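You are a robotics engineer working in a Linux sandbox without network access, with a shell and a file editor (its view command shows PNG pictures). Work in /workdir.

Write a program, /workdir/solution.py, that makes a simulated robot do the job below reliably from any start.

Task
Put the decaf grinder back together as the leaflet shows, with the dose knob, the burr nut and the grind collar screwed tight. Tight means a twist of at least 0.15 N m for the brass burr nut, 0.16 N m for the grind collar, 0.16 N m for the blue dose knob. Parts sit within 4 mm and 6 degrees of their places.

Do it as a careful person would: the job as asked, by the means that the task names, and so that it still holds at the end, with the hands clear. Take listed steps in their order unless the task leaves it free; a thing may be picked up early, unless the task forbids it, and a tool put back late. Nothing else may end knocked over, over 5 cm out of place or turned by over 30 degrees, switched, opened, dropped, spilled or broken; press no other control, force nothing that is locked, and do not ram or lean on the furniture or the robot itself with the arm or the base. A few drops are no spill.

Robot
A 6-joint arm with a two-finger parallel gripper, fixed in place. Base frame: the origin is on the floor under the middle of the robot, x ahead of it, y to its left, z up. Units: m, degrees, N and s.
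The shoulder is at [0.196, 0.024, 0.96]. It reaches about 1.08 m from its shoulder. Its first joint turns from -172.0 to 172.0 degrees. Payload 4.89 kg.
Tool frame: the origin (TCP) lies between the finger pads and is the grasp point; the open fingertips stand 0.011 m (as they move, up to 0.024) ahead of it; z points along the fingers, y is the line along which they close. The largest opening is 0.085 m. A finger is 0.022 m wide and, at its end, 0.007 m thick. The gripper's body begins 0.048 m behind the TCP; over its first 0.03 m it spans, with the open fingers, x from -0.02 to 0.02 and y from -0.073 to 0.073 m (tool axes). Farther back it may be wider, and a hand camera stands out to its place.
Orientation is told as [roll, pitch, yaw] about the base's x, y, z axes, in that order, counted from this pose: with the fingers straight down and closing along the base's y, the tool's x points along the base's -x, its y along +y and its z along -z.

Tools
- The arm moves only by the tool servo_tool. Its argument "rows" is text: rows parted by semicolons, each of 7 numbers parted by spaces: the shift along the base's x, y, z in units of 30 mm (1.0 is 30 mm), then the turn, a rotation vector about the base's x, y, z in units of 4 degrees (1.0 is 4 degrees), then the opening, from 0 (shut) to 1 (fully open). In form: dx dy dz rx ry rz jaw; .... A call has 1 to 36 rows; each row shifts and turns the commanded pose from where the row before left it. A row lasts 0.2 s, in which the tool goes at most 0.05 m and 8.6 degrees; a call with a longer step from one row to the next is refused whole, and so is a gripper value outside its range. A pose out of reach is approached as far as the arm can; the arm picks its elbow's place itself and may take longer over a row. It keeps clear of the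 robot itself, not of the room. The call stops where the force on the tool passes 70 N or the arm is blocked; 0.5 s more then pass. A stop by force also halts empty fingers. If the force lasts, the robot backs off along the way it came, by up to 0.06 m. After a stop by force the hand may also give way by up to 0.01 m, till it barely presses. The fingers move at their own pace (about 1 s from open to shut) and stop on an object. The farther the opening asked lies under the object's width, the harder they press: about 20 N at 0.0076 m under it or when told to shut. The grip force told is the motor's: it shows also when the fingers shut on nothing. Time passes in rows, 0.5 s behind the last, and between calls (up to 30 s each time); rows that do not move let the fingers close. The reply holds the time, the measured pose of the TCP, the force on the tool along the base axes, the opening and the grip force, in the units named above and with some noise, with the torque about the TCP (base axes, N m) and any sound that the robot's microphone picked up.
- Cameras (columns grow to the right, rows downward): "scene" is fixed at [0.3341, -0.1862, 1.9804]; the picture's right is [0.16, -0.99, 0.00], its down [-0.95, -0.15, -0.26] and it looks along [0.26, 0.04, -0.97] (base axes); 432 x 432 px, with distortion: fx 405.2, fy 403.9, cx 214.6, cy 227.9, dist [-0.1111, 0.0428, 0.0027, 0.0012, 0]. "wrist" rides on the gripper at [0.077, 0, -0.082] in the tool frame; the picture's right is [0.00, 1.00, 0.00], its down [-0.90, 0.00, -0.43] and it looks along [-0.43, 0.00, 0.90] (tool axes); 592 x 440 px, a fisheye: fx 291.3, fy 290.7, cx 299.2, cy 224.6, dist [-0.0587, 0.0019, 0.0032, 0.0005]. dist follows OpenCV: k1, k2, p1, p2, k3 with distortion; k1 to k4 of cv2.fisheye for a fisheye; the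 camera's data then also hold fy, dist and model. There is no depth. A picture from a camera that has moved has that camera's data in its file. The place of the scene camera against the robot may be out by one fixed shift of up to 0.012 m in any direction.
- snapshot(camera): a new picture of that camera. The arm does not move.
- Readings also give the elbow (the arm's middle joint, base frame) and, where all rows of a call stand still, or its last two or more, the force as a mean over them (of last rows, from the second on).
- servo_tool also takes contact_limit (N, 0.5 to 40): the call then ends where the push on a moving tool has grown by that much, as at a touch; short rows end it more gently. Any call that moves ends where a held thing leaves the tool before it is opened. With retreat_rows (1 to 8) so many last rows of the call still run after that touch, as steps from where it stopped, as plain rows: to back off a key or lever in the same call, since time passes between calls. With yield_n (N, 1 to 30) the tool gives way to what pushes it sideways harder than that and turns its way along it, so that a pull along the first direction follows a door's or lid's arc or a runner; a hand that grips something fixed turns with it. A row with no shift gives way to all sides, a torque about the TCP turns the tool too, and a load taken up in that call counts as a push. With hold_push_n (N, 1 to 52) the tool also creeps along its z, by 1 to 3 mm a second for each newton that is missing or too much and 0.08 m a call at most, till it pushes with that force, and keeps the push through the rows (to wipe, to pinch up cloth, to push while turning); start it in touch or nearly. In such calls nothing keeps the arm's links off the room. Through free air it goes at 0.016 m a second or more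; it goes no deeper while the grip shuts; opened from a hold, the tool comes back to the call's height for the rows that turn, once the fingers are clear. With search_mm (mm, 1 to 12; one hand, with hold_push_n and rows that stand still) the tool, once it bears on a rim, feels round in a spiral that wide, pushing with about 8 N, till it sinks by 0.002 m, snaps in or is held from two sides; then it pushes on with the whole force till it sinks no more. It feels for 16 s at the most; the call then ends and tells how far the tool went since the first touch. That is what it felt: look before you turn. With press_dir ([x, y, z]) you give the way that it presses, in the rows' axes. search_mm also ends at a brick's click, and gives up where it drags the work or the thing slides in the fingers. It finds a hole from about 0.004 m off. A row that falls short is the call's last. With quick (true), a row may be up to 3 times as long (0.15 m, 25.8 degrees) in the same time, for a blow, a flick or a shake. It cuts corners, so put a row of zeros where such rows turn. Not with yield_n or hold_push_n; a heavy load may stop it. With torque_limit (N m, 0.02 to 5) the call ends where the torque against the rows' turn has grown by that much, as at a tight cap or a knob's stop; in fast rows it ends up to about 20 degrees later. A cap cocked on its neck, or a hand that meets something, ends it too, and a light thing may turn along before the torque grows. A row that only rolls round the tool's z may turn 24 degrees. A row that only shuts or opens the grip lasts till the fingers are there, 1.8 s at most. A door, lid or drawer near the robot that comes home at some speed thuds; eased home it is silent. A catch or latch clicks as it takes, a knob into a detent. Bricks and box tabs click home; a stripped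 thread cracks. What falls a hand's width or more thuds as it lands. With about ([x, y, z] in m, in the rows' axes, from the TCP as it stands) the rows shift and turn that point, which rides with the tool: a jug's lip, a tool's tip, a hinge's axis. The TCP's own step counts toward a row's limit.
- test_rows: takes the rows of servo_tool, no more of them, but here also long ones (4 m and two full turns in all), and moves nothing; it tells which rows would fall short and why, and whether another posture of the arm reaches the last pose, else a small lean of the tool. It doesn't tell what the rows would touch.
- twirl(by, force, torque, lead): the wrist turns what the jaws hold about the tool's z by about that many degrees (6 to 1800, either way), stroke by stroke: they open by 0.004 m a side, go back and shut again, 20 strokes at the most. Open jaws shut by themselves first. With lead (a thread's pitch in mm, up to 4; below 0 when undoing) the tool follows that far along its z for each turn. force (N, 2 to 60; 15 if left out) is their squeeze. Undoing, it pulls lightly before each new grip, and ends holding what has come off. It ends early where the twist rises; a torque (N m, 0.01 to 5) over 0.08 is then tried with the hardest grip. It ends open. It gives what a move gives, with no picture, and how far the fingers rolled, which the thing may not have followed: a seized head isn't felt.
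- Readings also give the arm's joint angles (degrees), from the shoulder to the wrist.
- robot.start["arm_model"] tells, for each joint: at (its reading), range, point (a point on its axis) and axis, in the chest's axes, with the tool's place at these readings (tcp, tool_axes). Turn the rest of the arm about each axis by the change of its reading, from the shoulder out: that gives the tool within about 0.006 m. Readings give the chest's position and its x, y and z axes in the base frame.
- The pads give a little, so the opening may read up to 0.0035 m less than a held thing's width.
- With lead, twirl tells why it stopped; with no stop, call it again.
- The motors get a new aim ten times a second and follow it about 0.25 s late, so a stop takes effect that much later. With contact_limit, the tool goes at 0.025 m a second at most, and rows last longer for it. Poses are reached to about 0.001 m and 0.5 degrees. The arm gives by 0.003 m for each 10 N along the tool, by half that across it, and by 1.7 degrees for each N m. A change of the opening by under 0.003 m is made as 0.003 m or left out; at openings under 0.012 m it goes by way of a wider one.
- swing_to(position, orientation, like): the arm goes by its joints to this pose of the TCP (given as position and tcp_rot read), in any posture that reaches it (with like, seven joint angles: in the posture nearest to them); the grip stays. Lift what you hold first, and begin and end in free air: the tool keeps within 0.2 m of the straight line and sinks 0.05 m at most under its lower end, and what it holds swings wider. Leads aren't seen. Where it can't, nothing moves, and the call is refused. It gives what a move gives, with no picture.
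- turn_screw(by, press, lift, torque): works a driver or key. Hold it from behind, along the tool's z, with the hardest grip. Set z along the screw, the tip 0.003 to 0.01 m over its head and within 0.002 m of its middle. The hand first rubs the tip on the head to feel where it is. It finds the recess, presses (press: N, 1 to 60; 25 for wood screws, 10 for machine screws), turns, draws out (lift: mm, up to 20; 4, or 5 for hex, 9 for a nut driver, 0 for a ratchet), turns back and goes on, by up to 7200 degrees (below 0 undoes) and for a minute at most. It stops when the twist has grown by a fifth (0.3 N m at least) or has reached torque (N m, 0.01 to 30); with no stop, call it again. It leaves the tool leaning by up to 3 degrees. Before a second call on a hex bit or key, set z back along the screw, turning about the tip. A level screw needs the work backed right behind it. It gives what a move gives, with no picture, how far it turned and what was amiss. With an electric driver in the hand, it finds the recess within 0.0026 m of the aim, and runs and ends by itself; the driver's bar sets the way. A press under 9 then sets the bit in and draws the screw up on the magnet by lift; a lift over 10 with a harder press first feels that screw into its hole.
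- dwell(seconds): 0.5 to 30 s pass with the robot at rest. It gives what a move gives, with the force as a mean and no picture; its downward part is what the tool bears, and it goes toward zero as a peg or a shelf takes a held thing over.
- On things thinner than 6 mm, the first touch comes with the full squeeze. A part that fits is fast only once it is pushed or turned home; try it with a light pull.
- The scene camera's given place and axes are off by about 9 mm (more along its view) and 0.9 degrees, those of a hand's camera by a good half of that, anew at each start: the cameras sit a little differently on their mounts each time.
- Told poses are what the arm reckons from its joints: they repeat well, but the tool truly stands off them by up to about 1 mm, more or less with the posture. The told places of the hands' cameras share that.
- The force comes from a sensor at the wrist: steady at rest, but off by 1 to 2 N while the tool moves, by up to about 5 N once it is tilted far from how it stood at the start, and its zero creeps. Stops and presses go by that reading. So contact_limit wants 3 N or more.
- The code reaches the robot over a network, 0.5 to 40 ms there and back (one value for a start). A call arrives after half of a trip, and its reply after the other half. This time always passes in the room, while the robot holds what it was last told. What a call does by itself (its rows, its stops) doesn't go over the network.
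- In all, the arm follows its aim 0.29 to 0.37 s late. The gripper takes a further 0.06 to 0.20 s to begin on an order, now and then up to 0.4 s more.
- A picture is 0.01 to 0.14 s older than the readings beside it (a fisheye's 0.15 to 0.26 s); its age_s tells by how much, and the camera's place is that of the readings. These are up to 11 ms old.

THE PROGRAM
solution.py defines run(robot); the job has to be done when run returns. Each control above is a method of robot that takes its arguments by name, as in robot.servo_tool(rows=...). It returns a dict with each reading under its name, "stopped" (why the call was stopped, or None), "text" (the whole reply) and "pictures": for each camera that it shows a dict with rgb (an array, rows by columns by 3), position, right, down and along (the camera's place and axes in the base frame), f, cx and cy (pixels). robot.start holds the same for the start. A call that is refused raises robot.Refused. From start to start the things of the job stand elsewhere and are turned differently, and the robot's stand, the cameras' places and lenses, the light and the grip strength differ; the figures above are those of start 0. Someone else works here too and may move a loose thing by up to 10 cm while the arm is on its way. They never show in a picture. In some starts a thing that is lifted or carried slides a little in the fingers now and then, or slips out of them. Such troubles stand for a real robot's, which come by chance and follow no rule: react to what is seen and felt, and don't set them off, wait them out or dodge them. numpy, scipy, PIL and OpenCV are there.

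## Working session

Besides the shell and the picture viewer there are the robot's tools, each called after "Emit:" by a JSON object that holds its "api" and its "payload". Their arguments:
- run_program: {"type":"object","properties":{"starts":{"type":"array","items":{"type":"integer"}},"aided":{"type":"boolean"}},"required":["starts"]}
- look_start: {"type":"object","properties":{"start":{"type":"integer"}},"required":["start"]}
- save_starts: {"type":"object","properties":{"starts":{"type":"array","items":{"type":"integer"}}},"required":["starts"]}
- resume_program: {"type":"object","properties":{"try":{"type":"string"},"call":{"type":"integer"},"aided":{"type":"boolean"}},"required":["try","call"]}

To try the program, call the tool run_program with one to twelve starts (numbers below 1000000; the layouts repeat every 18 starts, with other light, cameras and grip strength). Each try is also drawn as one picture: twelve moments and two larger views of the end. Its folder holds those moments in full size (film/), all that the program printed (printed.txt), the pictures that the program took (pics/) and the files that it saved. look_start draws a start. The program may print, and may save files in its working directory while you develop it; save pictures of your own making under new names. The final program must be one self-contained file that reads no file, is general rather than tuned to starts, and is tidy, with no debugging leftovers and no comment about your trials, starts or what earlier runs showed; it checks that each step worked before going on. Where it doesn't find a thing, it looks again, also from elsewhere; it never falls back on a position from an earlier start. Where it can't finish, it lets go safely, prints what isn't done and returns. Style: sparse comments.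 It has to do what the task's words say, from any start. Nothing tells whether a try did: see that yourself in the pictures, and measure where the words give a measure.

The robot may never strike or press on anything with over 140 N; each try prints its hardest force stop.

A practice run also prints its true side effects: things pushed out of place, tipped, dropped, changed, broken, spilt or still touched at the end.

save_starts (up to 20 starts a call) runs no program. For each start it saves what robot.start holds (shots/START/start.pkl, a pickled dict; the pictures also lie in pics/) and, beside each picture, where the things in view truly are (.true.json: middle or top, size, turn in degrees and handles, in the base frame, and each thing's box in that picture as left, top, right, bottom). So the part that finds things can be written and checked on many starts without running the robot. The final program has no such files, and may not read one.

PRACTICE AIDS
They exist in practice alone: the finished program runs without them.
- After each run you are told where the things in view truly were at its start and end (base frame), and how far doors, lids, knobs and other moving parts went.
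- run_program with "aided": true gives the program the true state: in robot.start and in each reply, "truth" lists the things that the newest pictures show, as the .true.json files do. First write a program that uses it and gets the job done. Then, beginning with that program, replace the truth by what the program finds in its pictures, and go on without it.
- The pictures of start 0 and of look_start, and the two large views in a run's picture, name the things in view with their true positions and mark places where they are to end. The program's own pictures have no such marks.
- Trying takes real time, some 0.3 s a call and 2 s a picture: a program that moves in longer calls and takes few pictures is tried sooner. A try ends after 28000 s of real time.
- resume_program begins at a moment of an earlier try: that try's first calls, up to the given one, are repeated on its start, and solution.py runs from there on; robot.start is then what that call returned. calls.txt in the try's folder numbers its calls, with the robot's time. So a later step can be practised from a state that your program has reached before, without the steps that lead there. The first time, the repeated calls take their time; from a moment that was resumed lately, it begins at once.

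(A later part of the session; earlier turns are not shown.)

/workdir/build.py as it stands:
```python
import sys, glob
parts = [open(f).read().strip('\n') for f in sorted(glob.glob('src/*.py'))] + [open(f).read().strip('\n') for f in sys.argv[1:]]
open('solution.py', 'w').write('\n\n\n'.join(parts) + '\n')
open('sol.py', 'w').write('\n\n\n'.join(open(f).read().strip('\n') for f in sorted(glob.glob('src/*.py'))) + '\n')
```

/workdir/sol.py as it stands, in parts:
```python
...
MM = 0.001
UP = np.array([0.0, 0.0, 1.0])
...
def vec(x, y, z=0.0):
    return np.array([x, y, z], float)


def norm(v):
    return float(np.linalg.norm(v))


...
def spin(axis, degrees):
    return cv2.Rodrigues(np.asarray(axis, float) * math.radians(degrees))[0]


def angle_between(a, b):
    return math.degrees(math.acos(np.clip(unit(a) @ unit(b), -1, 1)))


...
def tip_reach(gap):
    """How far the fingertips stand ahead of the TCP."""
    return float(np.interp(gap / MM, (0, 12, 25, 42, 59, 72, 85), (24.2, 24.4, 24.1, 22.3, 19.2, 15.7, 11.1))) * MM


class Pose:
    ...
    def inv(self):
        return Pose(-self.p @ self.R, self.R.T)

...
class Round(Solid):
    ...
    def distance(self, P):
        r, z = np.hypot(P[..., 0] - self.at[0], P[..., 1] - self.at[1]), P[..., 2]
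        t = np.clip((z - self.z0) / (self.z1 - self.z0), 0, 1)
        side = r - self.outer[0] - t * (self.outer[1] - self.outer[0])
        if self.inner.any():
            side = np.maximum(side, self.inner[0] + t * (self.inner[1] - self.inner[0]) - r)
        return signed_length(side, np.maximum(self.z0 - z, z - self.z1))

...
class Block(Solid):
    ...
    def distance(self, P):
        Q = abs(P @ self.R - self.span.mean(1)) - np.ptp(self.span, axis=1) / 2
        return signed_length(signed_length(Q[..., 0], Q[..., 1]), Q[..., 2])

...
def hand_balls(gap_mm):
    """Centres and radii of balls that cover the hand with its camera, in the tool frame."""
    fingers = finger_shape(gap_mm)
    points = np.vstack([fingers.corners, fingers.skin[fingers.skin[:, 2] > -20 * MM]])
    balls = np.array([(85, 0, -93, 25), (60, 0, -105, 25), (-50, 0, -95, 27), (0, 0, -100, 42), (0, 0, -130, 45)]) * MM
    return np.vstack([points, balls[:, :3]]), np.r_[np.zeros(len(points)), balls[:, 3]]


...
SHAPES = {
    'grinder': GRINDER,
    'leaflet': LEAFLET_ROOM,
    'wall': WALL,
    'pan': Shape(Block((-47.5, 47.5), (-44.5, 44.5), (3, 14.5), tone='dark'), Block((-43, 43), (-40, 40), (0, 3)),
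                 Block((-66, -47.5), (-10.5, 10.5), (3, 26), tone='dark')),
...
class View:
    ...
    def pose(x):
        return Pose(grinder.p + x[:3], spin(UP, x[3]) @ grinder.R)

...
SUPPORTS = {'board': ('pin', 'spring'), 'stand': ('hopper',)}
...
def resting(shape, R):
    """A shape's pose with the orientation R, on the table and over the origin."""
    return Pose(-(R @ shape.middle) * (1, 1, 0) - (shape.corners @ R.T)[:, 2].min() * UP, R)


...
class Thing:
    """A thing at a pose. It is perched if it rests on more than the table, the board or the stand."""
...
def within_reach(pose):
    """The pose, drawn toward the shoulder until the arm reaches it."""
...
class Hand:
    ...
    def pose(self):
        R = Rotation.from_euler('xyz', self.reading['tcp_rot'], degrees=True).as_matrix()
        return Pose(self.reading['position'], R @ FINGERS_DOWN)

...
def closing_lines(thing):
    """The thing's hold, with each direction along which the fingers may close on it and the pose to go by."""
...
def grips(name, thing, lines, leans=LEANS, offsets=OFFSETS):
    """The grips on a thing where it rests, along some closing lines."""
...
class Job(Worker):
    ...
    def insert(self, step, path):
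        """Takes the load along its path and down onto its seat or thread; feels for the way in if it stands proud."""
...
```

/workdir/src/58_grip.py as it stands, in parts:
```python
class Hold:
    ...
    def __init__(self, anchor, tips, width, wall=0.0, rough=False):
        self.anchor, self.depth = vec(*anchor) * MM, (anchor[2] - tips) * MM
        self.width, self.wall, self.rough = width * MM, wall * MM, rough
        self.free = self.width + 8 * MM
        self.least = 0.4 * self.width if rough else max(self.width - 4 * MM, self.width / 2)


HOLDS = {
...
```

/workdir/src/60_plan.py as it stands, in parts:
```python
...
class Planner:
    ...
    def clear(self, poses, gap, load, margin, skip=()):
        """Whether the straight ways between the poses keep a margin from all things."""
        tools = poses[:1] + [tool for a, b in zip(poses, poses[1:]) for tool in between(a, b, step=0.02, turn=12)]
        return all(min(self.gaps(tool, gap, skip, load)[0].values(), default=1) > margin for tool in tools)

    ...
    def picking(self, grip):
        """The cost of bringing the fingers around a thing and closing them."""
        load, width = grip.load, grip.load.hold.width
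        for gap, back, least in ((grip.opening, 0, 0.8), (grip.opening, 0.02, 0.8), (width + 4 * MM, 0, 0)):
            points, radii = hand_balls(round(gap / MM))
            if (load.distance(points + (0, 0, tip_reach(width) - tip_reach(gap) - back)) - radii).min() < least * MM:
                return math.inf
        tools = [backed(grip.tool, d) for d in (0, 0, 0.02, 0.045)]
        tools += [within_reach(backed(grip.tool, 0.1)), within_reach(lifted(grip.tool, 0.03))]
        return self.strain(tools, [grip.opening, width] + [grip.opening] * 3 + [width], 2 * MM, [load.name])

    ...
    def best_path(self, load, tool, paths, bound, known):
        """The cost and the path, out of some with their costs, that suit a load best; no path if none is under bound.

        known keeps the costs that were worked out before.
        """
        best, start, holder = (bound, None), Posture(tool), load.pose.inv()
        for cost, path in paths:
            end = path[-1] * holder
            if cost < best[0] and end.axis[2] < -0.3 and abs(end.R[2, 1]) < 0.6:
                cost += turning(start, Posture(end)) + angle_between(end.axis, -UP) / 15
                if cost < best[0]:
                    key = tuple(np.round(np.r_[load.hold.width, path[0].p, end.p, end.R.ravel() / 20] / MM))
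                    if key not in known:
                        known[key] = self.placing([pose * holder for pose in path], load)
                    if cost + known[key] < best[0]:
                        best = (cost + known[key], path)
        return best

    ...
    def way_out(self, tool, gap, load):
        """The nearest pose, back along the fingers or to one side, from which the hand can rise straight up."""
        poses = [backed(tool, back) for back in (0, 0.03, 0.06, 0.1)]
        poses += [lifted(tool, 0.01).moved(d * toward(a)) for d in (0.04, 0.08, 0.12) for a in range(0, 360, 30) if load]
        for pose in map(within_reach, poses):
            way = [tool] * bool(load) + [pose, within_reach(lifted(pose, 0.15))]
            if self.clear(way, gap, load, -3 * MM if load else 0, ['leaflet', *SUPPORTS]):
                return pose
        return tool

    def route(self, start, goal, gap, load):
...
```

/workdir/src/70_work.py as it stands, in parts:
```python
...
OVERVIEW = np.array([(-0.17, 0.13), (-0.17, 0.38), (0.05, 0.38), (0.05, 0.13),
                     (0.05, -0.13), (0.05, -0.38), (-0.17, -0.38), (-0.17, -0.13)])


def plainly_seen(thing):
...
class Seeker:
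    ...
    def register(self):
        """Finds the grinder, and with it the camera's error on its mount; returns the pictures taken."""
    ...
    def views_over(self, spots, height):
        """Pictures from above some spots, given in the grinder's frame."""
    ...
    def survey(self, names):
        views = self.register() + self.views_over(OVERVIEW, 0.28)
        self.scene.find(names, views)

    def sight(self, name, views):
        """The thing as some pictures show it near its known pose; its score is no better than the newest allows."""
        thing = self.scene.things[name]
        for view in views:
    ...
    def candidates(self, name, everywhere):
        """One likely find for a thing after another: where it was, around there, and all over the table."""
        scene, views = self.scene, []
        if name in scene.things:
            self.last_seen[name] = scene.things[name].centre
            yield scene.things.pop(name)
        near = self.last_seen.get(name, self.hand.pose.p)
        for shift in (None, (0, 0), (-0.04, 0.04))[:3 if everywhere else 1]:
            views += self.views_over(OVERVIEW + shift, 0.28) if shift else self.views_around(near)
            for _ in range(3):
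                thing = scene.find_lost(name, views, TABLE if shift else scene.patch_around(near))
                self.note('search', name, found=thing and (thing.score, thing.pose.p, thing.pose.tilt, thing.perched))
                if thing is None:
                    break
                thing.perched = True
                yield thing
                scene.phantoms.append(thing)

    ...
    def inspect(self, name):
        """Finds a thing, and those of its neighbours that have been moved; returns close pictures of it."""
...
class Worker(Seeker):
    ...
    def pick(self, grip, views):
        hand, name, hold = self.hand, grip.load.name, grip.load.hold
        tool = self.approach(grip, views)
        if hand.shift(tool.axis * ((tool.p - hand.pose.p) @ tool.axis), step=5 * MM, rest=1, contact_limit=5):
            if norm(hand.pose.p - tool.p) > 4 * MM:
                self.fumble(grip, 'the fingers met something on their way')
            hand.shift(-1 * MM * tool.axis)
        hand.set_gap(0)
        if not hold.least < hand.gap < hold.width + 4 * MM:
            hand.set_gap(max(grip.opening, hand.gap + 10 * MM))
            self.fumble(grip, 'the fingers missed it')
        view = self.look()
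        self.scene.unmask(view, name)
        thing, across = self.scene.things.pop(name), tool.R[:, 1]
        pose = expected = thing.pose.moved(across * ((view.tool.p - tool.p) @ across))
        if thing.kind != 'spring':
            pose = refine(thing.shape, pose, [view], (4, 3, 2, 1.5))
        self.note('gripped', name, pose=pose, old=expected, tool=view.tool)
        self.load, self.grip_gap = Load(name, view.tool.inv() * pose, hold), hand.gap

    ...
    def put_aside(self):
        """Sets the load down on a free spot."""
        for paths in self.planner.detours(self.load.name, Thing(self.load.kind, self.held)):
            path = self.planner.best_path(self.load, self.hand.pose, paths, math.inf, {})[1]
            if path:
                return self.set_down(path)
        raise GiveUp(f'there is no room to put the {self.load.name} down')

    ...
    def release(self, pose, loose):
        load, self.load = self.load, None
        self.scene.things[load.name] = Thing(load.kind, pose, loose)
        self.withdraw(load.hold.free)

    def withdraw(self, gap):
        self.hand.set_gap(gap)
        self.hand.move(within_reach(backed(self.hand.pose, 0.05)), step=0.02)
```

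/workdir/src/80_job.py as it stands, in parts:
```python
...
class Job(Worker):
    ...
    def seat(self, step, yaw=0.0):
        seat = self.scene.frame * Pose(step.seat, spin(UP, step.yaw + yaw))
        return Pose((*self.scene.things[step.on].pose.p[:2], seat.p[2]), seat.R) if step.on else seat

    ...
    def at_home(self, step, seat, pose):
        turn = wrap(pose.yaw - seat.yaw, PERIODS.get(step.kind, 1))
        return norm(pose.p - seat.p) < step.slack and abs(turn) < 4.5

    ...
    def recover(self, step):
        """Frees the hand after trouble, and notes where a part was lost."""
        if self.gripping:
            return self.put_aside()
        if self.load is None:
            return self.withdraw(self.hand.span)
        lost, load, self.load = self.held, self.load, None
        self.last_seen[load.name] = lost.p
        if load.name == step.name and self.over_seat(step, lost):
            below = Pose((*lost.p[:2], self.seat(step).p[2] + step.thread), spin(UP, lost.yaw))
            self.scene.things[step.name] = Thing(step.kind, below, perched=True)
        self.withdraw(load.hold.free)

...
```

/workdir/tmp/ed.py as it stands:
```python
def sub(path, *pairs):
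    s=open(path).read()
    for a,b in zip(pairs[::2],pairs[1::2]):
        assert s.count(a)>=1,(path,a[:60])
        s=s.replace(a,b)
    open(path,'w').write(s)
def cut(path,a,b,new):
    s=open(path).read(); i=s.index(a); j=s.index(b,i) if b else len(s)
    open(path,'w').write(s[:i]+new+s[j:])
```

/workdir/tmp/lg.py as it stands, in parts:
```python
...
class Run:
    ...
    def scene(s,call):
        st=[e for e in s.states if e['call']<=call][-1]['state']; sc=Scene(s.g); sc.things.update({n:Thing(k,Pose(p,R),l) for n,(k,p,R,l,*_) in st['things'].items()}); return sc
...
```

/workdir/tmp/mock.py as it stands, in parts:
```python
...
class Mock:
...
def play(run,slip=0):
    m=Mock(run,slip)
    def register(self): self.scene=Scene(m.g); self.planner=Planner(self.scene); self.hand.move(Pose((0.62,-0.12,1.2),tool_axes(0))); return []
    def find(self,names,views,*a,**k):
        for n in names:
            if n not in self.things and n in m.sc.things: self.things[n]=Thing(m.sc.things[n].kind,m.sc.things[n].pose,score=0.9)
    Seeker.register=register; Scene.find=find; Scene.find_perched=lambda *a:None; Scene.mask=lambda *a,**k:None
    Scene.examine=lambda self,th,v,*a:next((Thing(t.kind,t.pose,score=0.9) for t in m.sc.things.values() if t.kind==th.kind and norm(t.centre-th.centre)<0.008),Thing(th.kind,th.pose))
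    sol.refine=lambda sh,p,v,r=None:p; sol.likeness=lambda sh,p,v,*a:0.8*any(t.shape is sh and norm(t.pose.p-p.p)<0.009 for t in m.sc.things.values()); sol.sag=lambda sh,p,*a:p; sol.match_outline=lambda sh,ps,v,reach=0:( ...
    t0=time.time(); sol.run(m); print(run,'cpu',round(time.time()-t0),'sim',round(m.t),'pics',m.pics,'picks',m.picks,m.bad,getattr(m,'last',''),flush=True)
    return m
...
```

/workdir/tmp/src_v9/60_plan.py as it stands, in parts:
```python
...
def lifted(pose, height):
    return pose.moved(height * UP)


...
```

```bash
cd /workdir; cat > tmp/t9.py <<'E'
import sys; sys.path.insert(0,'.')
from sol import *
t=Thing('ring',Pose((0.6,0,0.74))*resting(SHAPES['ring'],spin((0,1,0),90)))
L=[l for l in closing_lines(t) if abs(l[1][2])<0.1][:1]
for g in grips('ring',t,L,(-45,-52,-60)):
    if g.opening<0.015: continue
    load,width=g.load,g.load.hold.width; o=[]
    for gap, back in ((g.opening, 0), (g.opening, 0.02), (width + 4 * MM, 0)):
        points, radii = hand_balls(round(gap / MM)); d=(load.distance(points + (0, 0, tip_reach(width) - tip_reach(gap) - back)) - radii); o+=[round(d.min()*1000,1),np.round(points[d.argmin()]*1000)]
    print(round(angle_between(g.tool.axis,-UP)),np.round((g.tool*load.pose).axis),np.round(g.tool.axis,1),np.round(g.tool.inv()(t.pose(vec(0,0,0.062)))*1000),round(g.cost),o)
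E
python3 tmp/t9.py | head -40
```

```text
45 [ 1.  0. -0.] [-0.7  0.  -0.7] [-7. 46.  6.] 23 [np.float64(-0.2), array([ 11.,   8., -11.]), np.float64(0.3), array([11.,  8., 10.]), np.float64(-1.1), array([11.,  4., -0.])]
45 [ 1.  0. -0.] [-0.7  0.  -0.7] [-3. 46.  9.] 27 [np.float64(1.9), array([11.,  8., -6.]), np.float64(2.2), array([11.,  8., 16.]), np.float64(-1.1), array([11.,  4., -0.])]
45 [ 1.  0. -0.] [-0.7  0.  -0.7] [-10.  46.   2.] 27 [np.float64(-0.2), array([ 13.,  11., -19.]), np.float64(-0.8), array([11.,  8.,  5.]), np.float64(-1.2), array([  8.,   7., -14.])]
45 [ 1.  0. -0.] [-0.7  0.  -0.7] [-10.  46.   9.] 27 [np.float64(-0.9), array([11.,  8., -6.]), np.float64(-0.4), array([11.,  8., 16.]), np.float64(-1.0), array([11.,  4.,  5.])]
45 [ 1.  0. -0.] [-0.7  0.  -0.7] [-1. 46. 12.] 29 [np.float64(3.5), array([11.,  8., -0.]), np.float64(3.5), array([11.,  8., 16.]), np.float64(-0.1), array([11.,  4., -0.])]
45 [ 1.  0. -0.] [-0.7  0.  -0.7] [-12.  46.   0.] 29 [np.float64(-1.2), array([ 10.,  11., -19.]), np.float64(-1.1), array([11., 12., -0.]), np.float64(-1.2), array([  8.,   7., -14.])]
45 [ 1.  0. -0.] [-0.7  0.  -0.7] [ -7. -46.   6.] 23 [np.float64(-0.2), array([ 11.,  -8., -11.]), np.float64(0.3), array([11., -8., 10.]), np.float64(-1.1), array([11., -4., -0.])]
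45 [ 1.  0. -0.] [-0.7  0.  -0.7] [ -3. -46.   9.] 27 [np.float64(1.9), array([11., -8., -6.]), np.float64(2.2), array([11., -8., 16.]), np.float64(-1.1), array([11., -4., -0.])]
45 [ 1.  0. -0.] [-0.7  0.  -0.7] [-10. -46.   2.] 27 [np.float64(-0.2), array([ 13., -11., -19.]), np.float64(-0.8), array([11., -8.,  5.]), np.float64(-1.2), array([  8.,  -7., -14.])]
45 [ 1.  0. -0.] [-0.7  0.  -0.7] [-10. -46.   9.] 27 [np.float64(-0.9), array([11., -8., -6.]), np.float64(-0.4), array([11., -8., 16.]), np.float64(-1.0), array([11., -4.,  5.])]
45 [ 1.  0. -0.] [-0.7  0.  -0.7] [ -1. -46.  12.] 29 [np.float64(3.5), array([11., -8., -0.]), np.float64(3.5), array([11., -8., 16.]), np.float64(-0.1), array([11., -4., -0.])]
45 [ 1.  0. -0.] [-0.7  0.  -0.7] [-12. -46.   0.] 29 [np.float64(-1.2), array([ 10., -11., -19.]), np.float64(-1.1), array([ 11., -12.,  -0.]), np.float64(-1.2), array([  8.,  -7., -14.])]
52 [ 1.  0. -0.] [-0.8  0.  -0.6] [-6. 45.  4.] 21 [np.float64(1.7), array([ 11.,   8., -11.]), np.float64(1.2), array([11.,  8., 10.]), np.float64(-0.9), array([11.,  4., -0.])]
52 [ 1.  0. -0.] [-0.8  0.  -0.6] [-3. 45.  8.] 25 [np.float64(3.3), array([11.,  8., -6.]), np.float64(3.0), array([11.,  8., 16.]), np.float64(-0.9), array([11.,  4., -0.])]
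52 [ 1.  0. -0.] [-0.8  0.  -0.6] [-9. 45.  0.] 25 [np.float64(0.6), array([ 11.,   8., -11.]), np.float64(-0.2), array([11.,  8.,  5.]), np.float64(-1.2), array([ 8.,  4., -6.])]
52 [ 1.  0. -0.] [-0.8  0.  -0.6] [-10.  45.   8.] 25 [np.float64(-0.3), array([11.,  8., -6.]), np.float64(0.1), array([11.,  8., 16.]), np.float64(-1.0), array([11.,  4.,  5.])]
52 [ 1.  0. -0.] [-0.8  0.  -0.6] [-1. 45. 11.] 27 [np.float64(3.9), array([11.,  8., -0.]), np.float64(4.0), array([11.,  8., 21.]), np.float64(-0.0), array([-11.,   4.,  21.])]
52 [ 1.  0. -0.] [-0.8  0.  -0.6] [-11.  45.  -2.] 27 [np.float64(-1.1), array([ 13.,  11., -19.]), np.float64(-0.8), array([11.,  8.,  5.]), np.float64(-1.2), array([ 8.,  4., -6.])]
52 [ 1.  0. -0.] [-0.8  0.  -0.6] [ -6. -45.   4.] 21 [np.float64(1.7), array([ 11.,  -8., -11.]), np.float64(1.2), array([11., -8., 10.]), np.float64(-0.9), array([11., -4., -0.])]
52 [ 1.  0. -0.] [-0.8  0.  -0.6] [ -3. -45.   8.] 25 [np.float64(3.3), array([11., -8., -6.]), np.float64(3.0), array([11., -8., 16.]), np.float64(-0.9), array([11., -4., -0.])]
52 [ 1.  0. -0.] [-0.8  0.  -0.6] [ -9. -45.   0.] 25 [np.float64(0.6), array([ 11.,  -8., -11.]), np.float64(-0.2), array([11., -8.,  5.]), np.float64(-1.2), array([ 8., -4., -6.])]
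52 [ 1.  0. -0.] [-0.8  0.  -0.6] [-10. -45.   8.] 25 [np.float64(-0.3), array([11., -8., -6.]), np.float64(0.1), array([11., -8., 16.]), np.float64(-1.0), array([11., -4.,  5.])]
52 [ 1.  0. -0.] [-0.8  0.  -0.6] [ -1. -45.  11.] 27 [np.float64(3.9), array([11., -8., -0.]), np.float64(4.0), array([11., -8., 21.]), np.float64(-0.0), array([-11.,  -4.,  21.])]
52 [ 1.  0. -0.] [-0.8  0.  -0.6] [-11. -45.  -2.] 27 [np.float64(-1.1), array([ 13., -11., -19.]), np.float64(-0.8), array([11., -8.,  5.]), np.float64(-1.2), array([ 8., -4., -6.])]
60 [ 1.  0. -0.] [-0.9  0.  -0.5] [-5. 46.  3.] 19 [np.float64(3.0), array([11.,  8., -6.]), np.float64(3.3), array([11.,  8., 16.]), np.float64(-0.5), array([11.,  4., -0.])]
60 [ 1.  0. -0.] [-0.9  0.  -0.5] [-2. 46.  7.] 23 [np.float64(4.1), array([11.,  8., -0.]), np.float64(4.4), array([11.,  8., 21.]), np.float64(-0.2), array([-11.,   4.,  21.])]
60 [ 1.  0. -0.] [-0.9  0.  -0.5] [-7. 46. -2.] 23 [np.float64(1.8), array([ 11.,   8., -11.]), np.float64(2.1), array([11.,  8., 10.]), np.float64(-1.1), array([11.,  4., -6.])]
60 [ 1.  0. -0.] [-0.9  0.  -0.5] [-9. 46.  5.] 23 [np.float64(0.6), array([11.,  8., -6.]), np.float64(0.9), array([11.,  8., 16.]), np.float64(-1.2), array([11.,  4.,  5.])]
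60 [ 1.  0. -0.] [-0.9  0.  -0.5] [-1. 46. 10.] 25 [np.float64(4.5), array([-11.,   8.,  21.]), np.float64(4.7), array([11.,  8., 21.]), np.float64(-0.2), array([-11.,   4.,  21.])]
60 [ 1.  0. -0.] [-0.9  0.  -0.5] [-9. 46. -4.] 25 [np.float64(1.8), array([ 11.,   8., -11.]), np.float64(0.8), array([11.,  8.,  5.]), np.float64(-1.1), array([11.,  4., -6.])]
60 [ 1.  0. -0.] [-0.9  0.  -0.5] [ -5. -46.   3.] 19 [np.float64(3.0), array([11., -8., -6.]), np.float64(3.3), array([11., -8., 16.]), np.float64(-0.5), array([11., -4., -0.])]
60 [ 1.  0. -0.] [-0.9  0.  -0.5] [ -2. -46.   7.] 23 [np.float64(4.1), array([11., -8., -0.]), np.float64(4.4), array([11., -8., 21.]), np.float64(-0.2), array([-11.,  -4.,  21.])]
60 [ 1.  0. -0.] [-0.9  0.  -0.5] [ -7. -46.  -2.] 23 [np.float64(1.8), array([ 11.,  -8., -11.]), np.float64(2.1), array([11., -8., 10.]), np.float64(-1.1), array([11., -4., -6.])]
60 [ 1.  0. -0.] [-0.9  0.  -0.5] [ -9. -46.   5.] 23 [np.float64(0.6), array([11., -8., -6.]), np.float64(0.9), array([11., -8., 16.]), np.float64(-1.2), array([11., -4.,  5.])]
60 [ 1.  0. -0.] [-0.9  0.  -0.5] [ -1. -46.  10.] 25 [np.float64(4.5), array([-11.,  -8.,  21.]), np.float64(4.7), array([11., -8., 21.]), np.float64(-0.2), array([-11.,  -4.,  21.])]
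60 [ 1.  0. -0.] [-0.9  0.  -0.5] [ -9. -46.  -4.] 25 [np.float64(1.8), array([ 11.,  -8., -11.]), np.float64(0.8), array([11., -8.,  5.]), np.float64(-1.1), array([11., -4., -6.])]
```

```bash
cd /workdir; python3 - <<'E'
import sys; sys.path.insert(0,'tmp')
from ed import *
sub('src/58_grip.py',"self.width / 2)\n","self.width / 2)\n        self.most = self.width + (7 if wall else 4) * MM\n")
sub('src/60_plan.py',"(width + 4 * MM, 0, 0)","(load.hold.most, 0, 0)","angle_between(end.axis, -UP) / 15","angle_between(end.axis, -UP) / 9")
sub('src/70_work.py',"hand.gap < hold.width + 4 * MM","hand.gap < hold.most")
E
python3 build.py; export OMP_NUM_THREADS=1 OPENBLAS_NUM_THREADS=1; (timeout 570 python3 tmp/mock.py 0.3 0 10 3 8 20 23 > tmp/o0.txt 2>&1 &  timeout 570 python3 tmp/mock.py 0.3 1 12 6 9 22 26 > tmp/o1.txt 2>&1; wait); cat tmp/o0.txt tmp/o1.txt | grep -v "slipped out" | cut -c1-220
```

```text
   mock slip ring 90
   mock slip burr 0
   mock slip nut 90
   mock slip nut 90
   mock slip spring 1 90
   mock slip spring 1 0
   mock slip carrier 0
   mock slip pin 90
   mock slip pin 90
   mock slip pin 90
   mock slip hopper 0
   mock slip hopper lid 0
   mock slip hopper lid 0
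   mock slip hopper lid 0
   mock slip hopper lid 0
   mock slip hopper lid 0
The grinder is assembled.
runs/010_start0 cpu 78 sim 1393 pics 258 picks 37 {('unsound', None): (13, 0.81)} ('hopper lid', 0, [76.0, 146.0, 14.0], {'grinder': 15})
   mock slip sweeper 0
   mock slip carrier 0
   mock slip collar 0
   mock slip collar 0
   mock slip pin 90
pin: it cannot be gripped where it seems to be
pin: it cannot be gripped where it seems to be
pin: it cannot be gripped where it seems to be
pin: it cannot be gripped where it seems to be
pin: it cannot be gripped where it seems to be
pin: it cannot be gripped where it seems to be
pin: it cannot be gripped where it seems to be
pin: it cannot be gripped where it seems to be
pin: it cannot be gripped where it seems to be
Stopped: the pin could not be fitted. Not done: pin, hopper, guard, hopper lid.
runs/010_start10 cpu 70 sim 978 pics 177 picks 18 {} ('pin', 90, [-178.0, 83.0, 7.0], {'grinder': 5, 'board': 1, 'pan': 23})
   mock slip burr 0
   mock slip nut 90
nut: it has not stayed on its seat
nut: it has not stayed on its seat
nut: it has not stayed on its seat
nut: it has not stayed on its seat
   mock slip nut 90
nut: it cannot be gripped where it seems to be
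nut: it cannot be gripped where it seems to be
nut: it cannot be gripped where it seems to be
nut: it cannot be gripped where it seems to be
Stopped: the nut could not be fitted. Not done: nut, spring 1, spring 2, spring 3, carrier, collar, pin, hopper, guard, hopper lid.
runs/010_start3 cpu 79 sim 1351 pics 169 picks 19 {} ('nut', 90, [-35.0, -87.0, 10.0], {'grinder': 2, 'pan': 47})
   mock slip pan 0
   mock slip knob 0
   mock slip knob 90
   mock slip knob 0
   mock slip knob 0
   mock slip nut 90
nut: it has not stayed on its seat
nut: it has not stayed on its seat
nut: it has not stayed on its seat
nut: it has not stayed on its seat
nut: it has not stayed on its seat
nut: it has not stayed on its seat
nut: it has not stayed on its seat
nut: it has not stayed on its seat
nut: it has not stayed on its seat
Stopped: the nut could not be fitted. Not done: nut, spring 1, spring 2, spring 3, carrier, collar, pin, hopper, guard, hopper lid.
runs/010_start8 cpu 78 sim 2417 pics 269 picks 35 {} ('nut', 90, [111.0, 288.0, 10.0], {})
   mock slip star 0
   mock slip doser lid 0
   mock slip burr 0
   mock slip collar 0
   mock slip guard 108.5
The grinder is assembled.
runs/011_start20 cpu 34 sim 966 pics 144 picks 23 {('unsound', None): (-17, 0.811)} ('guard', 108.5, [-123.0, -109.0, 15.0], {'grinder': 6, 'pan': 36})
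   mock slip sweeper 90
   mock slip sweeper 90
   mock slip ring 0
   mock slip nut 0
   mock slip nut 0
   mock slip nut 0
   mock slip nut 90
   mock slip nut 0
   mock slip spring 1 90
   mock slip spring 1 90
   mock slip carrier 0
   mock slip spring 2 90
   mock slip spring 2 0
   mock slip spring 2 90
   mock slip hopper 60.5
   mock slip guard 0
   mock slip hopper lid 0
The grinder is assembled.
runs/011_start23 cpu 79 sim 1413 pics 265 picks 38 {('carrier', None): np.float64(-6.1), ('carrier', 'spring 1'): np.float64(-13.8), ('carrier', 'spring 2'): np.float64(-2.9)} ('hopper lid', 0, [36.0, 152.0, 14.0], {'gri
   mock slip knob 90
   mock slip ring 0
   mock slip doser lid 0
   mock slip doser lid 0
   mock slip collar 0
The grinder is assembled.
runs/010_start1 cpu 35 sim 962 pics 144 picks 23 {} ('collar', 0, [4.0, 286.0, 29.0], {'board': 50})
   mock slip star 0
   mock slip spring 1 90
spring 1: it has not stayed on its seat
   mock slip spring 1 0
   mock slip spring 2 90
spring 2: it has not stayed on its seat
spring 2: it has not stayed on its seat
spring 2: it has not stayed on its seat
spring 2: it has not stayed on its seat
spring 2: it has not stayed on its seat
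spring 2: it has not stayed on its seat
spring 2: it has not stayed on its seat
   mock slip spring 2 0
   mock slip spring 2 0
Stopped: the spring 2 could not be fitted. Not done: spring 2, spring 3, carrier, collar, pin, hopper, guard, hopper lid.
runs/010_start12 cpu 72 sim 1174 pics 256 picks 30 {('grinder', 'spring 1'): np.float64(-1.5), ('grinder', 'spring 2'): np.float64(-1.5)} ('spring 2', 0, [-47.0, 99.0, 8.0], {'grinder': 19})
   mock slip star 0
   mock slip doser lid 0
   mock slip burr 0
   mock slip nut 0
   mock slip spring 2 90
   mock slip spring 2 90
   mock slip spring 3 0
   mock slip carrier 0
   mock slip collar 0
The grinder is assembled.
runs/010_start6 cpu 41 sim 1110 pics 187 picks 27 {} ('collar', 0, [-4.0, 143.0, 29.0], {'grinder': 11})
   mock slip pan 0
   mock slip star 0
   mock slip sweeper 90
   mock slip doser lid 0
   mock slip burr 0
   mock slip burr 0
   mock slip nut 0
   mock slip nut 90
   mock slip spring 1 0
   mock slip spring 2 90
   mock slip spring 2 90
   mock slip spring 2 90
   mock slip carrier 0
   mock slip carrier 0
   mock slip hopper 0
   mock slip hopper lid 0
   mock slip hopper lid 0
   mock slip hopper lid 0
The grinder is assembled.
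runs/010_start9 cpu 61 sim 1415 pics 269 picks 38 {('pin', 'hopper'): np.float64(-2.6), ('grinder', 'hopper'): np.float64(-2.5), ('collar', 'hopper'): np.float64(-0.1)} ('hopper lid', 0, [186.0, -123.0, 14.0], {'grinder'
   mock slip star 0
   mock slip nut 90
   mock slip collar 0
   mock slip pin 90
   mock slip hopper 0
The grinder is assembled.
runs/011_start22 cpu 31 sim 953 pics 144 picks 23 {} ('hopper', 0, [102.0, -97.0, 50.0], {'grinder': 1, 'stand': 30})
   mock slip knob 90
   mock slip nut 0
   mock slip spring 3 0
   mock slip hopper 60.5
The grinder is assembled.
runs/011_start26 cpu 45 sim 961 pics 139 picks 23 {} ('hopper', 60.5, [42.0, -114.0, 38.0], {'grinder': 10, 'stand': 17})
```

```bash
cd /workdir; python3 - <<'E'
import sys; sys.path.insert(0,'tmp')
from ed import *
sub('tmp/mock.py',"norm(t.pose.p-p.p)<0.009","norm(t.centre-p(sh.middle))<0.009")
sub('src/80_job.py',"""        return norm(pose.p - seat.p) < step.slack and abs(turn) < 4.5""","""        middle = SHAPES[step.kind].middle
        return norm(pose(middle) - seat(middle)) < step.slack and abs(turn) < 4.5""",
"""        self.withdraw(load.hold.free)

    def fit""","""        self.withdraw(load.hold.free)
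        if load.name != step.name:
            self.inspect(load.name)

    def fit""",
"""            return self.put_aside()
        if self.load is None:
            return self.withdraw(self.hand.span)
        lost, load, self.load""","""            self.put_aside()
        elif self.load:
            self.note_loss(step)
        else:
            self.withdraw(self.hand.span)

    def note_loss(self, step):
        lost, load, self.load""",'"""Frees the hand after trouble, and notes where a part was lost."""','"""Frees the hand after trouble."""')
cut('src/60_plan.py','        for pose in map(within_reach, poses):','        return tool\n','''        for margin, pose in itertools.product((1.5 * MM, -3 * MM), map(within_reach, poses)):
            way = [lifted(tool, 4 * MM)] * bool(load) + [lifted(pose, 4 * MM), within_reach(lifted(pose, 0.15))]
            if self.clear(way, gap, load, margin, ['leaflet', *SUPPORTS]):
                return pose
''')
sub('src/70_work.py',"""        views = self.register() + self.views_over(OVERVIEW, 0.28)
        self.scene.find(names, views)
""","""        views = self.register()
        for shift in SHIFTS:
            if any(name not in self.scene.things for name in names):
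                views += self.views_over(OVERVIEW + shift, 0.28)
                self.scene.find(names, views)
""","(None, (0, 0), (-0.04, 0.04))[:3 if everywhere else 1]","(None, *SHIFTS) if everywhere else (None,)",
"(-0.17, -0.38), (-0.17, -0.13)])\n","(-0.17, -0.38), (-0.17, -0.13)])\nSHIFTS = ((0, 0), (-0.04, 0.04))\n")
E
python3 build.py; export OMP_NUM_THREADS=1 OPENBLAS_NUM_THREADS=1; (timeout 570 python3 tmp/mock.py 0.3 3 8 23 > tmp/o0.txt 2>&1 &  timeout 570 python3 tmp/mock.py 0.3 12 9 30 > tmp/o1.txt 2>&1; wait); cat tmp/o0.txt tmp/o1.txt | grep -v "slip" | cut -c1-220; python3 build.py dev/log.py
```

```text
The grinder is assembled.
runs/010_start3 cpu 49 sim 1013 pics 147 picks 24 {('unsound', None): (-18, 0.811)} ('guard', 108.5, [-31.0, -149.0, 15.0], {'grinder': 48, 'stand': 8})
The grinder is assembled.
runs/010_start8 cpu 57 sim 1062 pics 164 picks 28 {} ('nut', 90, [111.0, 288.0, 10.0], {})
spring 1: it cannot be gripped where it seems to be
spring 1: it cannot be gripped where it seems to be
spring 1: it cannot be gripped where it seems to be
spring 1: it cannot be gripped where it seems to be
spring 1: it cannot be gripped where it seems to be
Stopped: the spring 1 could not be fitted. Not done: spring 1, spring 2, spring 3, carrier, collar, pin, hopper, guard, hopper lid.
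runs/011_start23 cpu 117 sim 1111 pics 217 picks 26 {} ('spring 1', 0, [14.0, 82.0, 8.0], {'grinder': 2})
The grinder is assembled.
runs/010_start12 cpu 39 sim 972 pics 147 picks 23 {} ('hopper', 60.5, [181.0, -18.0, 38.0], {'grinder': 2})
The grinder is assembled.
runs/010_start9 cpu 57 sim 1414 pics 269 picks 38 {} ('hopper lid', 0, [186.0, -123.0, 14.0], {'grinder': 8, 'stand': 15})
The grinder is assembled.
runs/011_start30 cpu 54 sim 1087 pics 186 picks 27 {} ('guard', 90, [-19.0, -146.0, 19.0], {'grinder': 38, 'stand': 14})
```

```bash
cd /workdir; python3 build.py dev/log.py; mkdir -p tmp/src_run013; cp src/* tmp/src_run013/
```

```text
(no output)
```

Emit:
{"api": "run_program", "payload": {"starts": [38,41,43,49,51,52,55,62], "aided": true}}

```text
start 38: the program ran to its end; ended at 992 s after 347 calls; force stops 0; side effects: none; picture: runs/013_start38/film.png
truly, at the start (base frame, m): grounds pan middle [0.611, -0.289, 0.753], turned -86.0 degrees; dosing star middle [0.751, -0.147, 0.753], turned -86.0 degrees; green sweeper middle [0.628, -0.43, 0.748], turned -22.0 degrees; clear doser ring middle [0.759, -0.264, 0.771], turned -75.0 degrees; silver doser lid middle [0.764, -0.411, 0.755], turned -115.0 degrees; lower burr middle [0.75, 0.166, 0.753], turned 129.0 degrees; small spring middle [0.645, 0.187, 0.756], turned -15.0 degrees; upper burr carrier middle [0.877, 0.173, 0.767], turned -58.0 degrees; red stop pin middle [0.568, 0.111, 0.763], turned -9.0 degrees; bean hopper middle [0.927, -0.186, 0.795], turned -75.0 degrees; finger guard middle [0.596, -0.115, 0.77], turned 160.0 degrees; black hopper lid middle [0.946, -0.404, 0.755], turned -66.0 degrees; blue dose knob middle [0.588, 0.067, 0.747], turned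 120.0 degrees; brass burr nut middle [0.693, 0.454, 0.747], turned -118.0 degrees; grind collar middle [0.891, 0.31, 0.769], turned -89.0 degrees; decaf grinder body middle [0.807, -0.002, 0.845], turned -90.0 degrees
truly, at the end (base frame, m): grounds pan middle [0.69, -0.001, 0.771], turned -90.0 degrees; clear doser ring middle [0.7, 0.0, 0.866], turned -60.0 degrees; silver doser lid middle [0.7, 0.0, 0.906], turned -85.0 degrees; bean hopper middle [0.82, 0.0, 1.014], turned -60.0 degrees; black hopper lid middle [0.82, 0.0, 1.073], turned -50.0 degrees; grind collar middle [0.82, 0.0, 0.947], turned -119.0 degrees; decaf grinder body middle [0.807, -0.001, 0.845], turned -90.0 degrees
The grinder is assembled.
time 992.0 calls 347 cpu 66

start 41: the program ran to its end; ended at 1039 s after 342 calls; force stops 0; side effects: none; picture: runs/013_start41/film.png
truly, at the start (base frame, m): grounds pan middle [0.517, -0.409, 0.753], turned 11.0 degrees; dosing star middle [0.678, -0.276, 0.753], turned -40.0 degrees; green sweeper middle [0.547, -0.298, 0.748], turned -140.0 degrees; clear doser ring middle [0.644, -0.415, 0.771], turned -86.0 degrees; silver doser lid middle [0.623, -0.584, 0.755], turned -56.0 degrees; lower burr middle [0.685, 0.066, 0.753], turned 136.0 degrees; upper burr carrier middle [0.807, 0.055, 0.767], turned -82.0 degrees; red stop pin middle [0.469, -0.157, 0.763], turned 38.0 degrees; bean hopper middle [0.853, -0.27, 0.795], turned -108.0 degrees; finger guard middle [0.776, -0.618, 0.77], turned -170.0 degrees; black hopper lid middle [0.793, -0.418, 0.755], turned -94.0 degrees; blue dose knob middle [0.577, 0.223, 0.747], turned 65.0 degrees; brass burr nut middle [0.501, 0.237, 0.747], turned -64.0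 degrees; grind collar middle [0.777, 0.212, 0.769], turned -91.0 degrees; peg board middle [0.539, 0.099, 0.751], turned -75.0 degrees; decaf grinder body middle [0.707, -0.102, 0.845], turned -90.0 degrees
truly, at the end (base frame, m): grounds pan middle [0.59, -0.1, 0.771], turned -90.0 degrees; clear doser ring middle [0.6, -0.101, 0.866], turned -54.0 degrees; silver doser lid middle [0.601, -0.1, 0.906], turned -25.0 degrees; bean hopper middle [0.72, -0.1, 1.014], turned -107.0 degrees; black hopper lid middle [0.72, -0.1, 1.073], turned -79.0 degrees; grind collar middle [0.72, -0.1, 0.947], turned -122.0 degrees; decaf grinder body middle [0.706, -0.101, 0.845], turned -90.0 degrees
The grinder is assembled.
time 1039.0 calls 342 cpu 67

start 43: the program ran to its end; ended at 1048 s after 361 calls; force stops 0; side effects: none; picture: runs/013_start43/film.png
truly, at the start (base frame, m): grounds pan middle [0.504, -0.186, 0.753], turned -14.0 degrees; dosing star middle [0.648, -0.126, 0.753], turned -101.0 degrees; green sweeper middle [0.489, -0.057, 0.748], turned 61.0 degrees; clear doser ring middle [0.642, -0.252, 0.771], turned -112.0 degrees; silver doser lid middle [0.569, -0.393, 0.755], turned -100.0 degrees; lower burr middle [0.681, 0.217, 0.753], turned -89.0 degrees; small spring middle [0.467, 0.094, 0.748], turned 40.0 degrees; small spring middle [0.639, 0.285, 0.748], turned -19.0 degrees; small spring middle [0.451, 0.05, 0.748], turned -29.0 degrees; upper burr carrier middle [0.797, 0.268, 0.767], turned -167.0 degrees; red stop pin middle [0.615, 0.342, 0.763], turned -159.0 degrees; bean hopper middle [0.835, -0.117, 0.795], turned -72.0 degrees; finger guard middle [0.858, -0.386, 0.77], turned -125.0 degrees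; black hopper lid middle [0.78, -0.265, 0.755], turned -90.0 degrees; blue dose knob middle [0.479, 0.327, 0.747], turned 2.0 degrees; brass burr nut middle [0.474, 0.219, 0.747], turned -73.0 degrees
truly, at the end (base frame, m): grounds pan middle [0.589, 0.049, 0.771], turned -90.0 degrees; clear doser ring middle [0.6, 0.05, 0.866], turned -82.0 degrees; silver doser lid middle [0.6, 0.049, 0.906], turned -55.0 degrees; red stop pin middle [0.72, -0.019, 0.913], turned 99.0 degrees; bean hopper middle [0.72, 0.049, 1.014], turned -58.0 degrees; black hopper lid middle [0.72, 0.05, 1.073], turned -57.0 degrees; grind collar middle [0.72, 0.05, 0.947], turned 138.0 degrees; decaf grinder body middle [0.706, 0.049, 0.845], turned -90.0 degrees
burr: it slipped out of the fingers
The grinder is assembled.
time 1047.8 calls 361 cpu 64

start 49: the program ran to its end; ended at 691 s after 167 calls; force stops 0; side effects: none; picture: runs/013_start49/film.png
truly, at the start (base frame, m): grounds pan middle [0.622, -0.308, 0.753], turned 3.0 degrees; dosing star middle [0.694, -0.156, 0.753], turned -52.0 degrees; green sweeper middle [0.59, -0.117, 0.748], turned -132.0 degrees; clear doser ring middle [0.745, -0.27, 0.771], turned -90.0 degrees; silver doser lid middle [0.776, -0.391, 0.755], turned -1.0 degrees; lower burr middle [0.557, -0.008, 0.753], turned -153.0 degrees; upper burr carrier middle [0.901, 0.214, 0.767], turned 9.0 degrees; red stop pin middle [0.827, 0.138, 0.763], turned -67.0 degrees; bean hopper middle [0.769, -0.131, 0.779], turned -103.0 degrees; finger guard middle [0.956, -0.349, 0.77], turned 127.0 degrees; black hopper lid middle [1.084, -0.258, 0.755], turned 54.0 degrees; blue dose knob middle [0.811, 0.302, 0.747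], turned -144.0 degrees; brass burr nut middle [0.785, 0.192, 0.747], turned -39.0 degrees; grind collar middle [0.84, 0.411, 0.769], turned 22.0 degrees
truly, at the end (base frame, m): grounds pan middle [0.69, 0.0, 0.771], turned -90.0 degrees; clear doser ring middle [0.701, -0.001, 0.866], turned -74.0 degrees; silver doser lid middle [0.701, 0.0, 0.906], turned 29.0 degrees; lower burr middle [0.821, 0.0, 0.923], turned -152.0 degrees; small spring middle [0.589, 0.096, 0.748], turned 115.0 degrees; small spring middle [0.728, 0.266, 0.748], turned 55.0 degrees; upper burr carrier middle [0.901, 0.214, 0.767], turned 9.0 degrees; red stop pin middle [0.827, 0.138, 0.763], turned -67.0 degrees; bean hopper middle [0.763, -0.164, 0.778], turned -113.0 degrees; finger guard middle [0.956, -0.349, 0.77], turned 127.0 degrees; black hopper lid middle [1.084, -0.258, 0.755], turned 54.0 degrees; brass burr nut middle [0.82, 0.0, 0.942], turned -59.0 degrees; grind collar middle [0.84, 0.411, 0.769], turned 22.0 degrees; decaf grinder body middle [0.806, -0.001, 0.845], turned -90.0 degrees
Stopped: the nut is on its thread but not surely tight. Not done: nut, spring 1, spring 2, spring 3, carrier, collar, pin, hopper, guard, hopper lid.
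time 691.3 calls 167 cpu 48

start 51: the program ran to its end; ended at 1054 s after 365 calls; force stops 0; side effects: none; picture: runs/013_start51/film.png
truly, at the start (base frame, m): grounds pan middle [0.411, -0.209, 0.753], turned 71.0 degrees; dosing star middle [0.535, -0.148, 0.753], turned 100.0 degrees; green sweeper middle [0.39, -0.004, 0.748], turned -57.0 degrees; clear doser ring middle [0.545, -0.27, 0.771], turned -90.0 degrees; silver doser lid middle [0.498, -0.401, 0.755], turned 22.0 degrees; lower burr middle [0.558, 0.166, 0.753], turned -3.0 degrees; small spring middle [0.414, 0.364, 0.748], turned -43.0 degrees; small spring middle [0.703, 0.339, 0.748], turned -73.0 degrees; small spring middle [0.365, 0.098, 0.748], turned 17.0 degrees; upper burr carrier middle [0.661, 0.145, 0.767], turned 7.0 degrees; red stop pin middle [0.499, 0.125, 0.763], turned -127.0 degrees; bean hopper middle [0.855, -0.064, 0.79], turned 3.0 degrees; finger guard middle [0.855, -0.381, 0.77], turned -84.0 degrees; black hopper lid middle [0.715, -0.306, 0.755], turned -82.0 degrees; blue dose knob middle [0.386, 0.208, 0.747], turned 29.0 degrees; brass burr nut middle [0.554, 0.443, 0.747], turned 1.0 degrees
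truly, at the end (base frame, m): grounds pan middle [0.491, -0.001, 0.771], turned -90.0 degrees; clear doser ring middle [0.501, 0.0, 0.866], turned -60.0 degrees; silver doser lid middle [0.5, -0.001, 0.906], turned 67.0 degrees; red stop pin middle [0.62, -0.069, 0.913], turned 143.0 degrees; bean hopper middle [0.621, 0.0, 1.014], turned 2.0 degrees; black hopper lid middle [0.621, -0.001, 1.073], turned -67.0 degrees; grind collar middle [0.62, 0.0, 0.947], turned 49.0 degrees; decaf grinder body middle [0.607, -0.002, 0.845], turned -90.0 degrees
The grinder is assembled.
time 1053.8 calls 365 cpu 62

start 52: the program ran to its end; ended at 764 s after 213 calls; force stops 0; side effects: none; picture: runs/013_start52/film.png
truly, at the start (base frame, m): grounds pan middle [0.659, -0.273, 0.753], turned 5.0 degrees; dosing star middle [0.785, -0.212, 0.753], turned -25.0 degrees; green sweeper middle [0.637, -0.146, 0.748], turned -37.0 degrees; clear doser ring middle [0.798, -0.344, 0.771], turned -91.0 degrees; silver doser lid middle [0.714, -0.501, 0.755], turned 164.0 degrees; lower burr middle [0.816, 0.102, 0.753], turned -60.0 degrees; upper burr carrier middle [0.935, 0.18, 0.767], turned -115.0 degrees; red stop pin middle [0.594, 0.034, 0.763], turned -19.0 degrees; bean hopper middle [1.103, -0.153, 0.79], turned 79.0 degrees; finger guard middle [0.849, -0.474, 0.77], turned -16.0 degrees; black hopper lid middle [1.065, -0.349, 0.755], turned 53.0 degrees; blue dose knob middle [0.643, -0.082, 0.747], turned -70.0 degrees; brass burr nut middle [0.814, 0.227, 0.747], turned -172.0 degrees; grind collar middle [0.878, 0.332, 0.769], turned -22.0 degrees
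truly, at the end (base frame, m): grounds pan middle [0.74, -0.05, 0.771], turned -90.0 degrees; clear doser ring middle [0.751, -0.05, 0.866], turned -75.0 degrees; silver doser lid middle [0.75, -0.05, 0.906], turned -159.0 degrees; lower burr middle [0.87, -0.05, 0.923], turned -75.0 degrees; small spring middle [0.698, 0.28, 0.748], turned -134.0 degrees; small spring middle [0.698, 0.217, 0.756], turned 146.0 degrees; small spring middle [0.619, 0.113, 0.748], turned 115.0 degrees; upper burr carrier middle [0.935, 0.18, 0.767], turned -115.0 degrees; red stop pin middle [0.594, 0.034, 0.763], turned -19.0 degrees; bean hopper middle [1.103, -0.153, 0.79], turned 79.0 degrees; finger guard middle [0.849, -0.474, 0.77], turned -16.0 degrees; black hopper lid middle [1.065, -0.349, 0.755], turned 53.0 degrees; brass burr nut middle [0.87, -0.05, 0.942], turned 19.0 degrees; grind collar middle [0.878, 0.332, 0.769], turned -22.0 degrees; decaf grinder body middle [0.856, -0.051, 0.845], turned -90.0 degrees
star: it slipped out of the fingers
doser lid: it slipped out of the fingers
Stopped: the nut is on its thread but not surely tight. Not done: nut, spring 1, spring 2, spring 3, carrier, collar, pin, hopper, guard, hopper lid.
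time 764.5 calls 213 cpu 51

start 55: the program ran to its end; ended at 1061 s after 345 calls; force stops 0; side effects: none; picture: runs/013_start55/film.png
truly, at the start (base frame, m): grounds pan middle [0.16, -0.585, 0.753], turned -41.0 degrees; dosing star middle [0.346, -0.602, 0.753], turned -141.0 degrees; green sweeper middle [0.269, -0.673, 0.748], turned 78.0 degrees; clear doser ring middle [0.265, -0.909, 0.771], turned -54.0 degrees; silver doser lid middle [0.053, -0.747, 0.755], turned -75.0 degrees; lower burr middle [0.657, -0.152, 0.753], turned -40.0 degrees; small spring middle [0.369, -0.309, 0.748], turned 132.0 degrees; small spring middle [0.314, -0.415, 0.748], turned -99.0 degrees; upper burr carrier middle [0.659, -0.412, 0.767], turned -47.0 degrees; red stop pin middle [0.61, -0.219, 0.771], turned -13.0 degrees; bean hopper middle [0.441, -0.669, 0.795], turned -134.0 degrees; finger guard middle [0.147, -0.807, 0.77], turned -55.0 degrees; black hopper lid middle [0.446, -0.871, 0.755], turned -115.0 degrees; blue dose knob middle [0.607, -0.338, 0.747], turned 167.0 degrees; brass burr nut middle [0.484, -0.18, 0.747], turned -87.0 degrees; grind collar middle [0.803, -0.294, 0.769], turned -59.0 degrees
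truly, at the end (base frame, m): grounds pan middle [0.416, -0.417, 0.771], turned -135.0 degrees; clear doser ring middle [0.424, -0.424, 0.866], turned -24.0 degrees; silver doser lid middle [0.424, -0.424, 0.906], turned -29.0 degrees; bean hopper middle [0.509, -0.509, 1.014], turned -120.0 degrees; black hopper lid middle [0.508, -0.509, 1.073], turned -99.0 degrees; grind collar middle [0.509, -0.509, 0.947], turned -90.0 degrees; decaf grinder body middle [0.499, -0.501, 0.845], turned -135.0 degrees
The grinder is assembled.
time 1061.5 calls 345 cpu 66

start 62: the program ran to its end; ended at 1277 s after 509 calls; force stops 0; side effects: none; picture: runs/013_start62/film.png
truly, at the start (base frame, m): grounds pan middle [0.612, -0.306, 0.753], turned -3.0 degrees; dosing star middle [0.704, -0.153, 0.753], turned -67.0 degrees; green sweeper middle [0.59, -0.005, 0.748], turned 46.0 degrees; clear doser ring middle [0.787, -0.303, 0.771], turned -103.0 degrees; silver doser lid middle [0.65, -0.483, 0.755], turned 17.0 degrees; lower burr middle [0.747, 0.134, 0.753], turned -128.0 degrees; small spring middle [0.627, 0.306, 0.748], turned 161.0 degrees; small spring middle [0.727, 0.451, 0.748], turned 47.0 degrees; upper burr carrier middle [0.876, 0.173, 0.767], turned -65.0 degrees; red stop pin middle [0.647, 0.424, 0.763], turned -105.0 degrees; bean hopper middle [0.933, -0.17, 0.795], turned -115.0 degrees; finger guard middle [0.862, -0.535, 0.77], turned -47.0 degrees; black hopper lid middle [1.055, -0.386, 0.755], turned -104.0 degrees; blue dose knob middle [0.576, 0.062, 0.747], turned -43.0 degrees; brass burr nut middle [0.93, 0.297, 0.747], turned 3.0 degrees; grind collar middle [0.855, 0.424, 0.769], turned -173.0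 degrees
truly, at the end (base frame, m): grounds pan middle [0.691, 0.001, 0.771], turned -90.0 degrees; dosing star middle [0.7, 0.0, 0.848], turned -30.0 degrees; clear doser ring middle [0.7, 0.0, 0.866], turned -72.0 degrees; silver doser lid middle [0.7, 0.0, 0.906], turned 47.0 degrees; bean hopper middle [0.82, -0.001, 1.014], turned -100.0 degrees; black hopper lid middle [0.82, 0.0, 1.073], turned -79.0 degrees; grind collar middle [0.82, 0.0, 0.947], turned 160.0 degrees; decaf grinder body middle [0.807, -0.001, 0.845], turned -90.0 degrees
ring: it is not where it was
nut: it slipped out of the fingers
nut: the fingers missed it
hopper lid: it slipped out of the fingers
hopper lid: it slipped out of the fingers
hopper lid: it slipped out of the fingers
The grinder is assembled.
time 1276.6 calls 509 cpu 100
```

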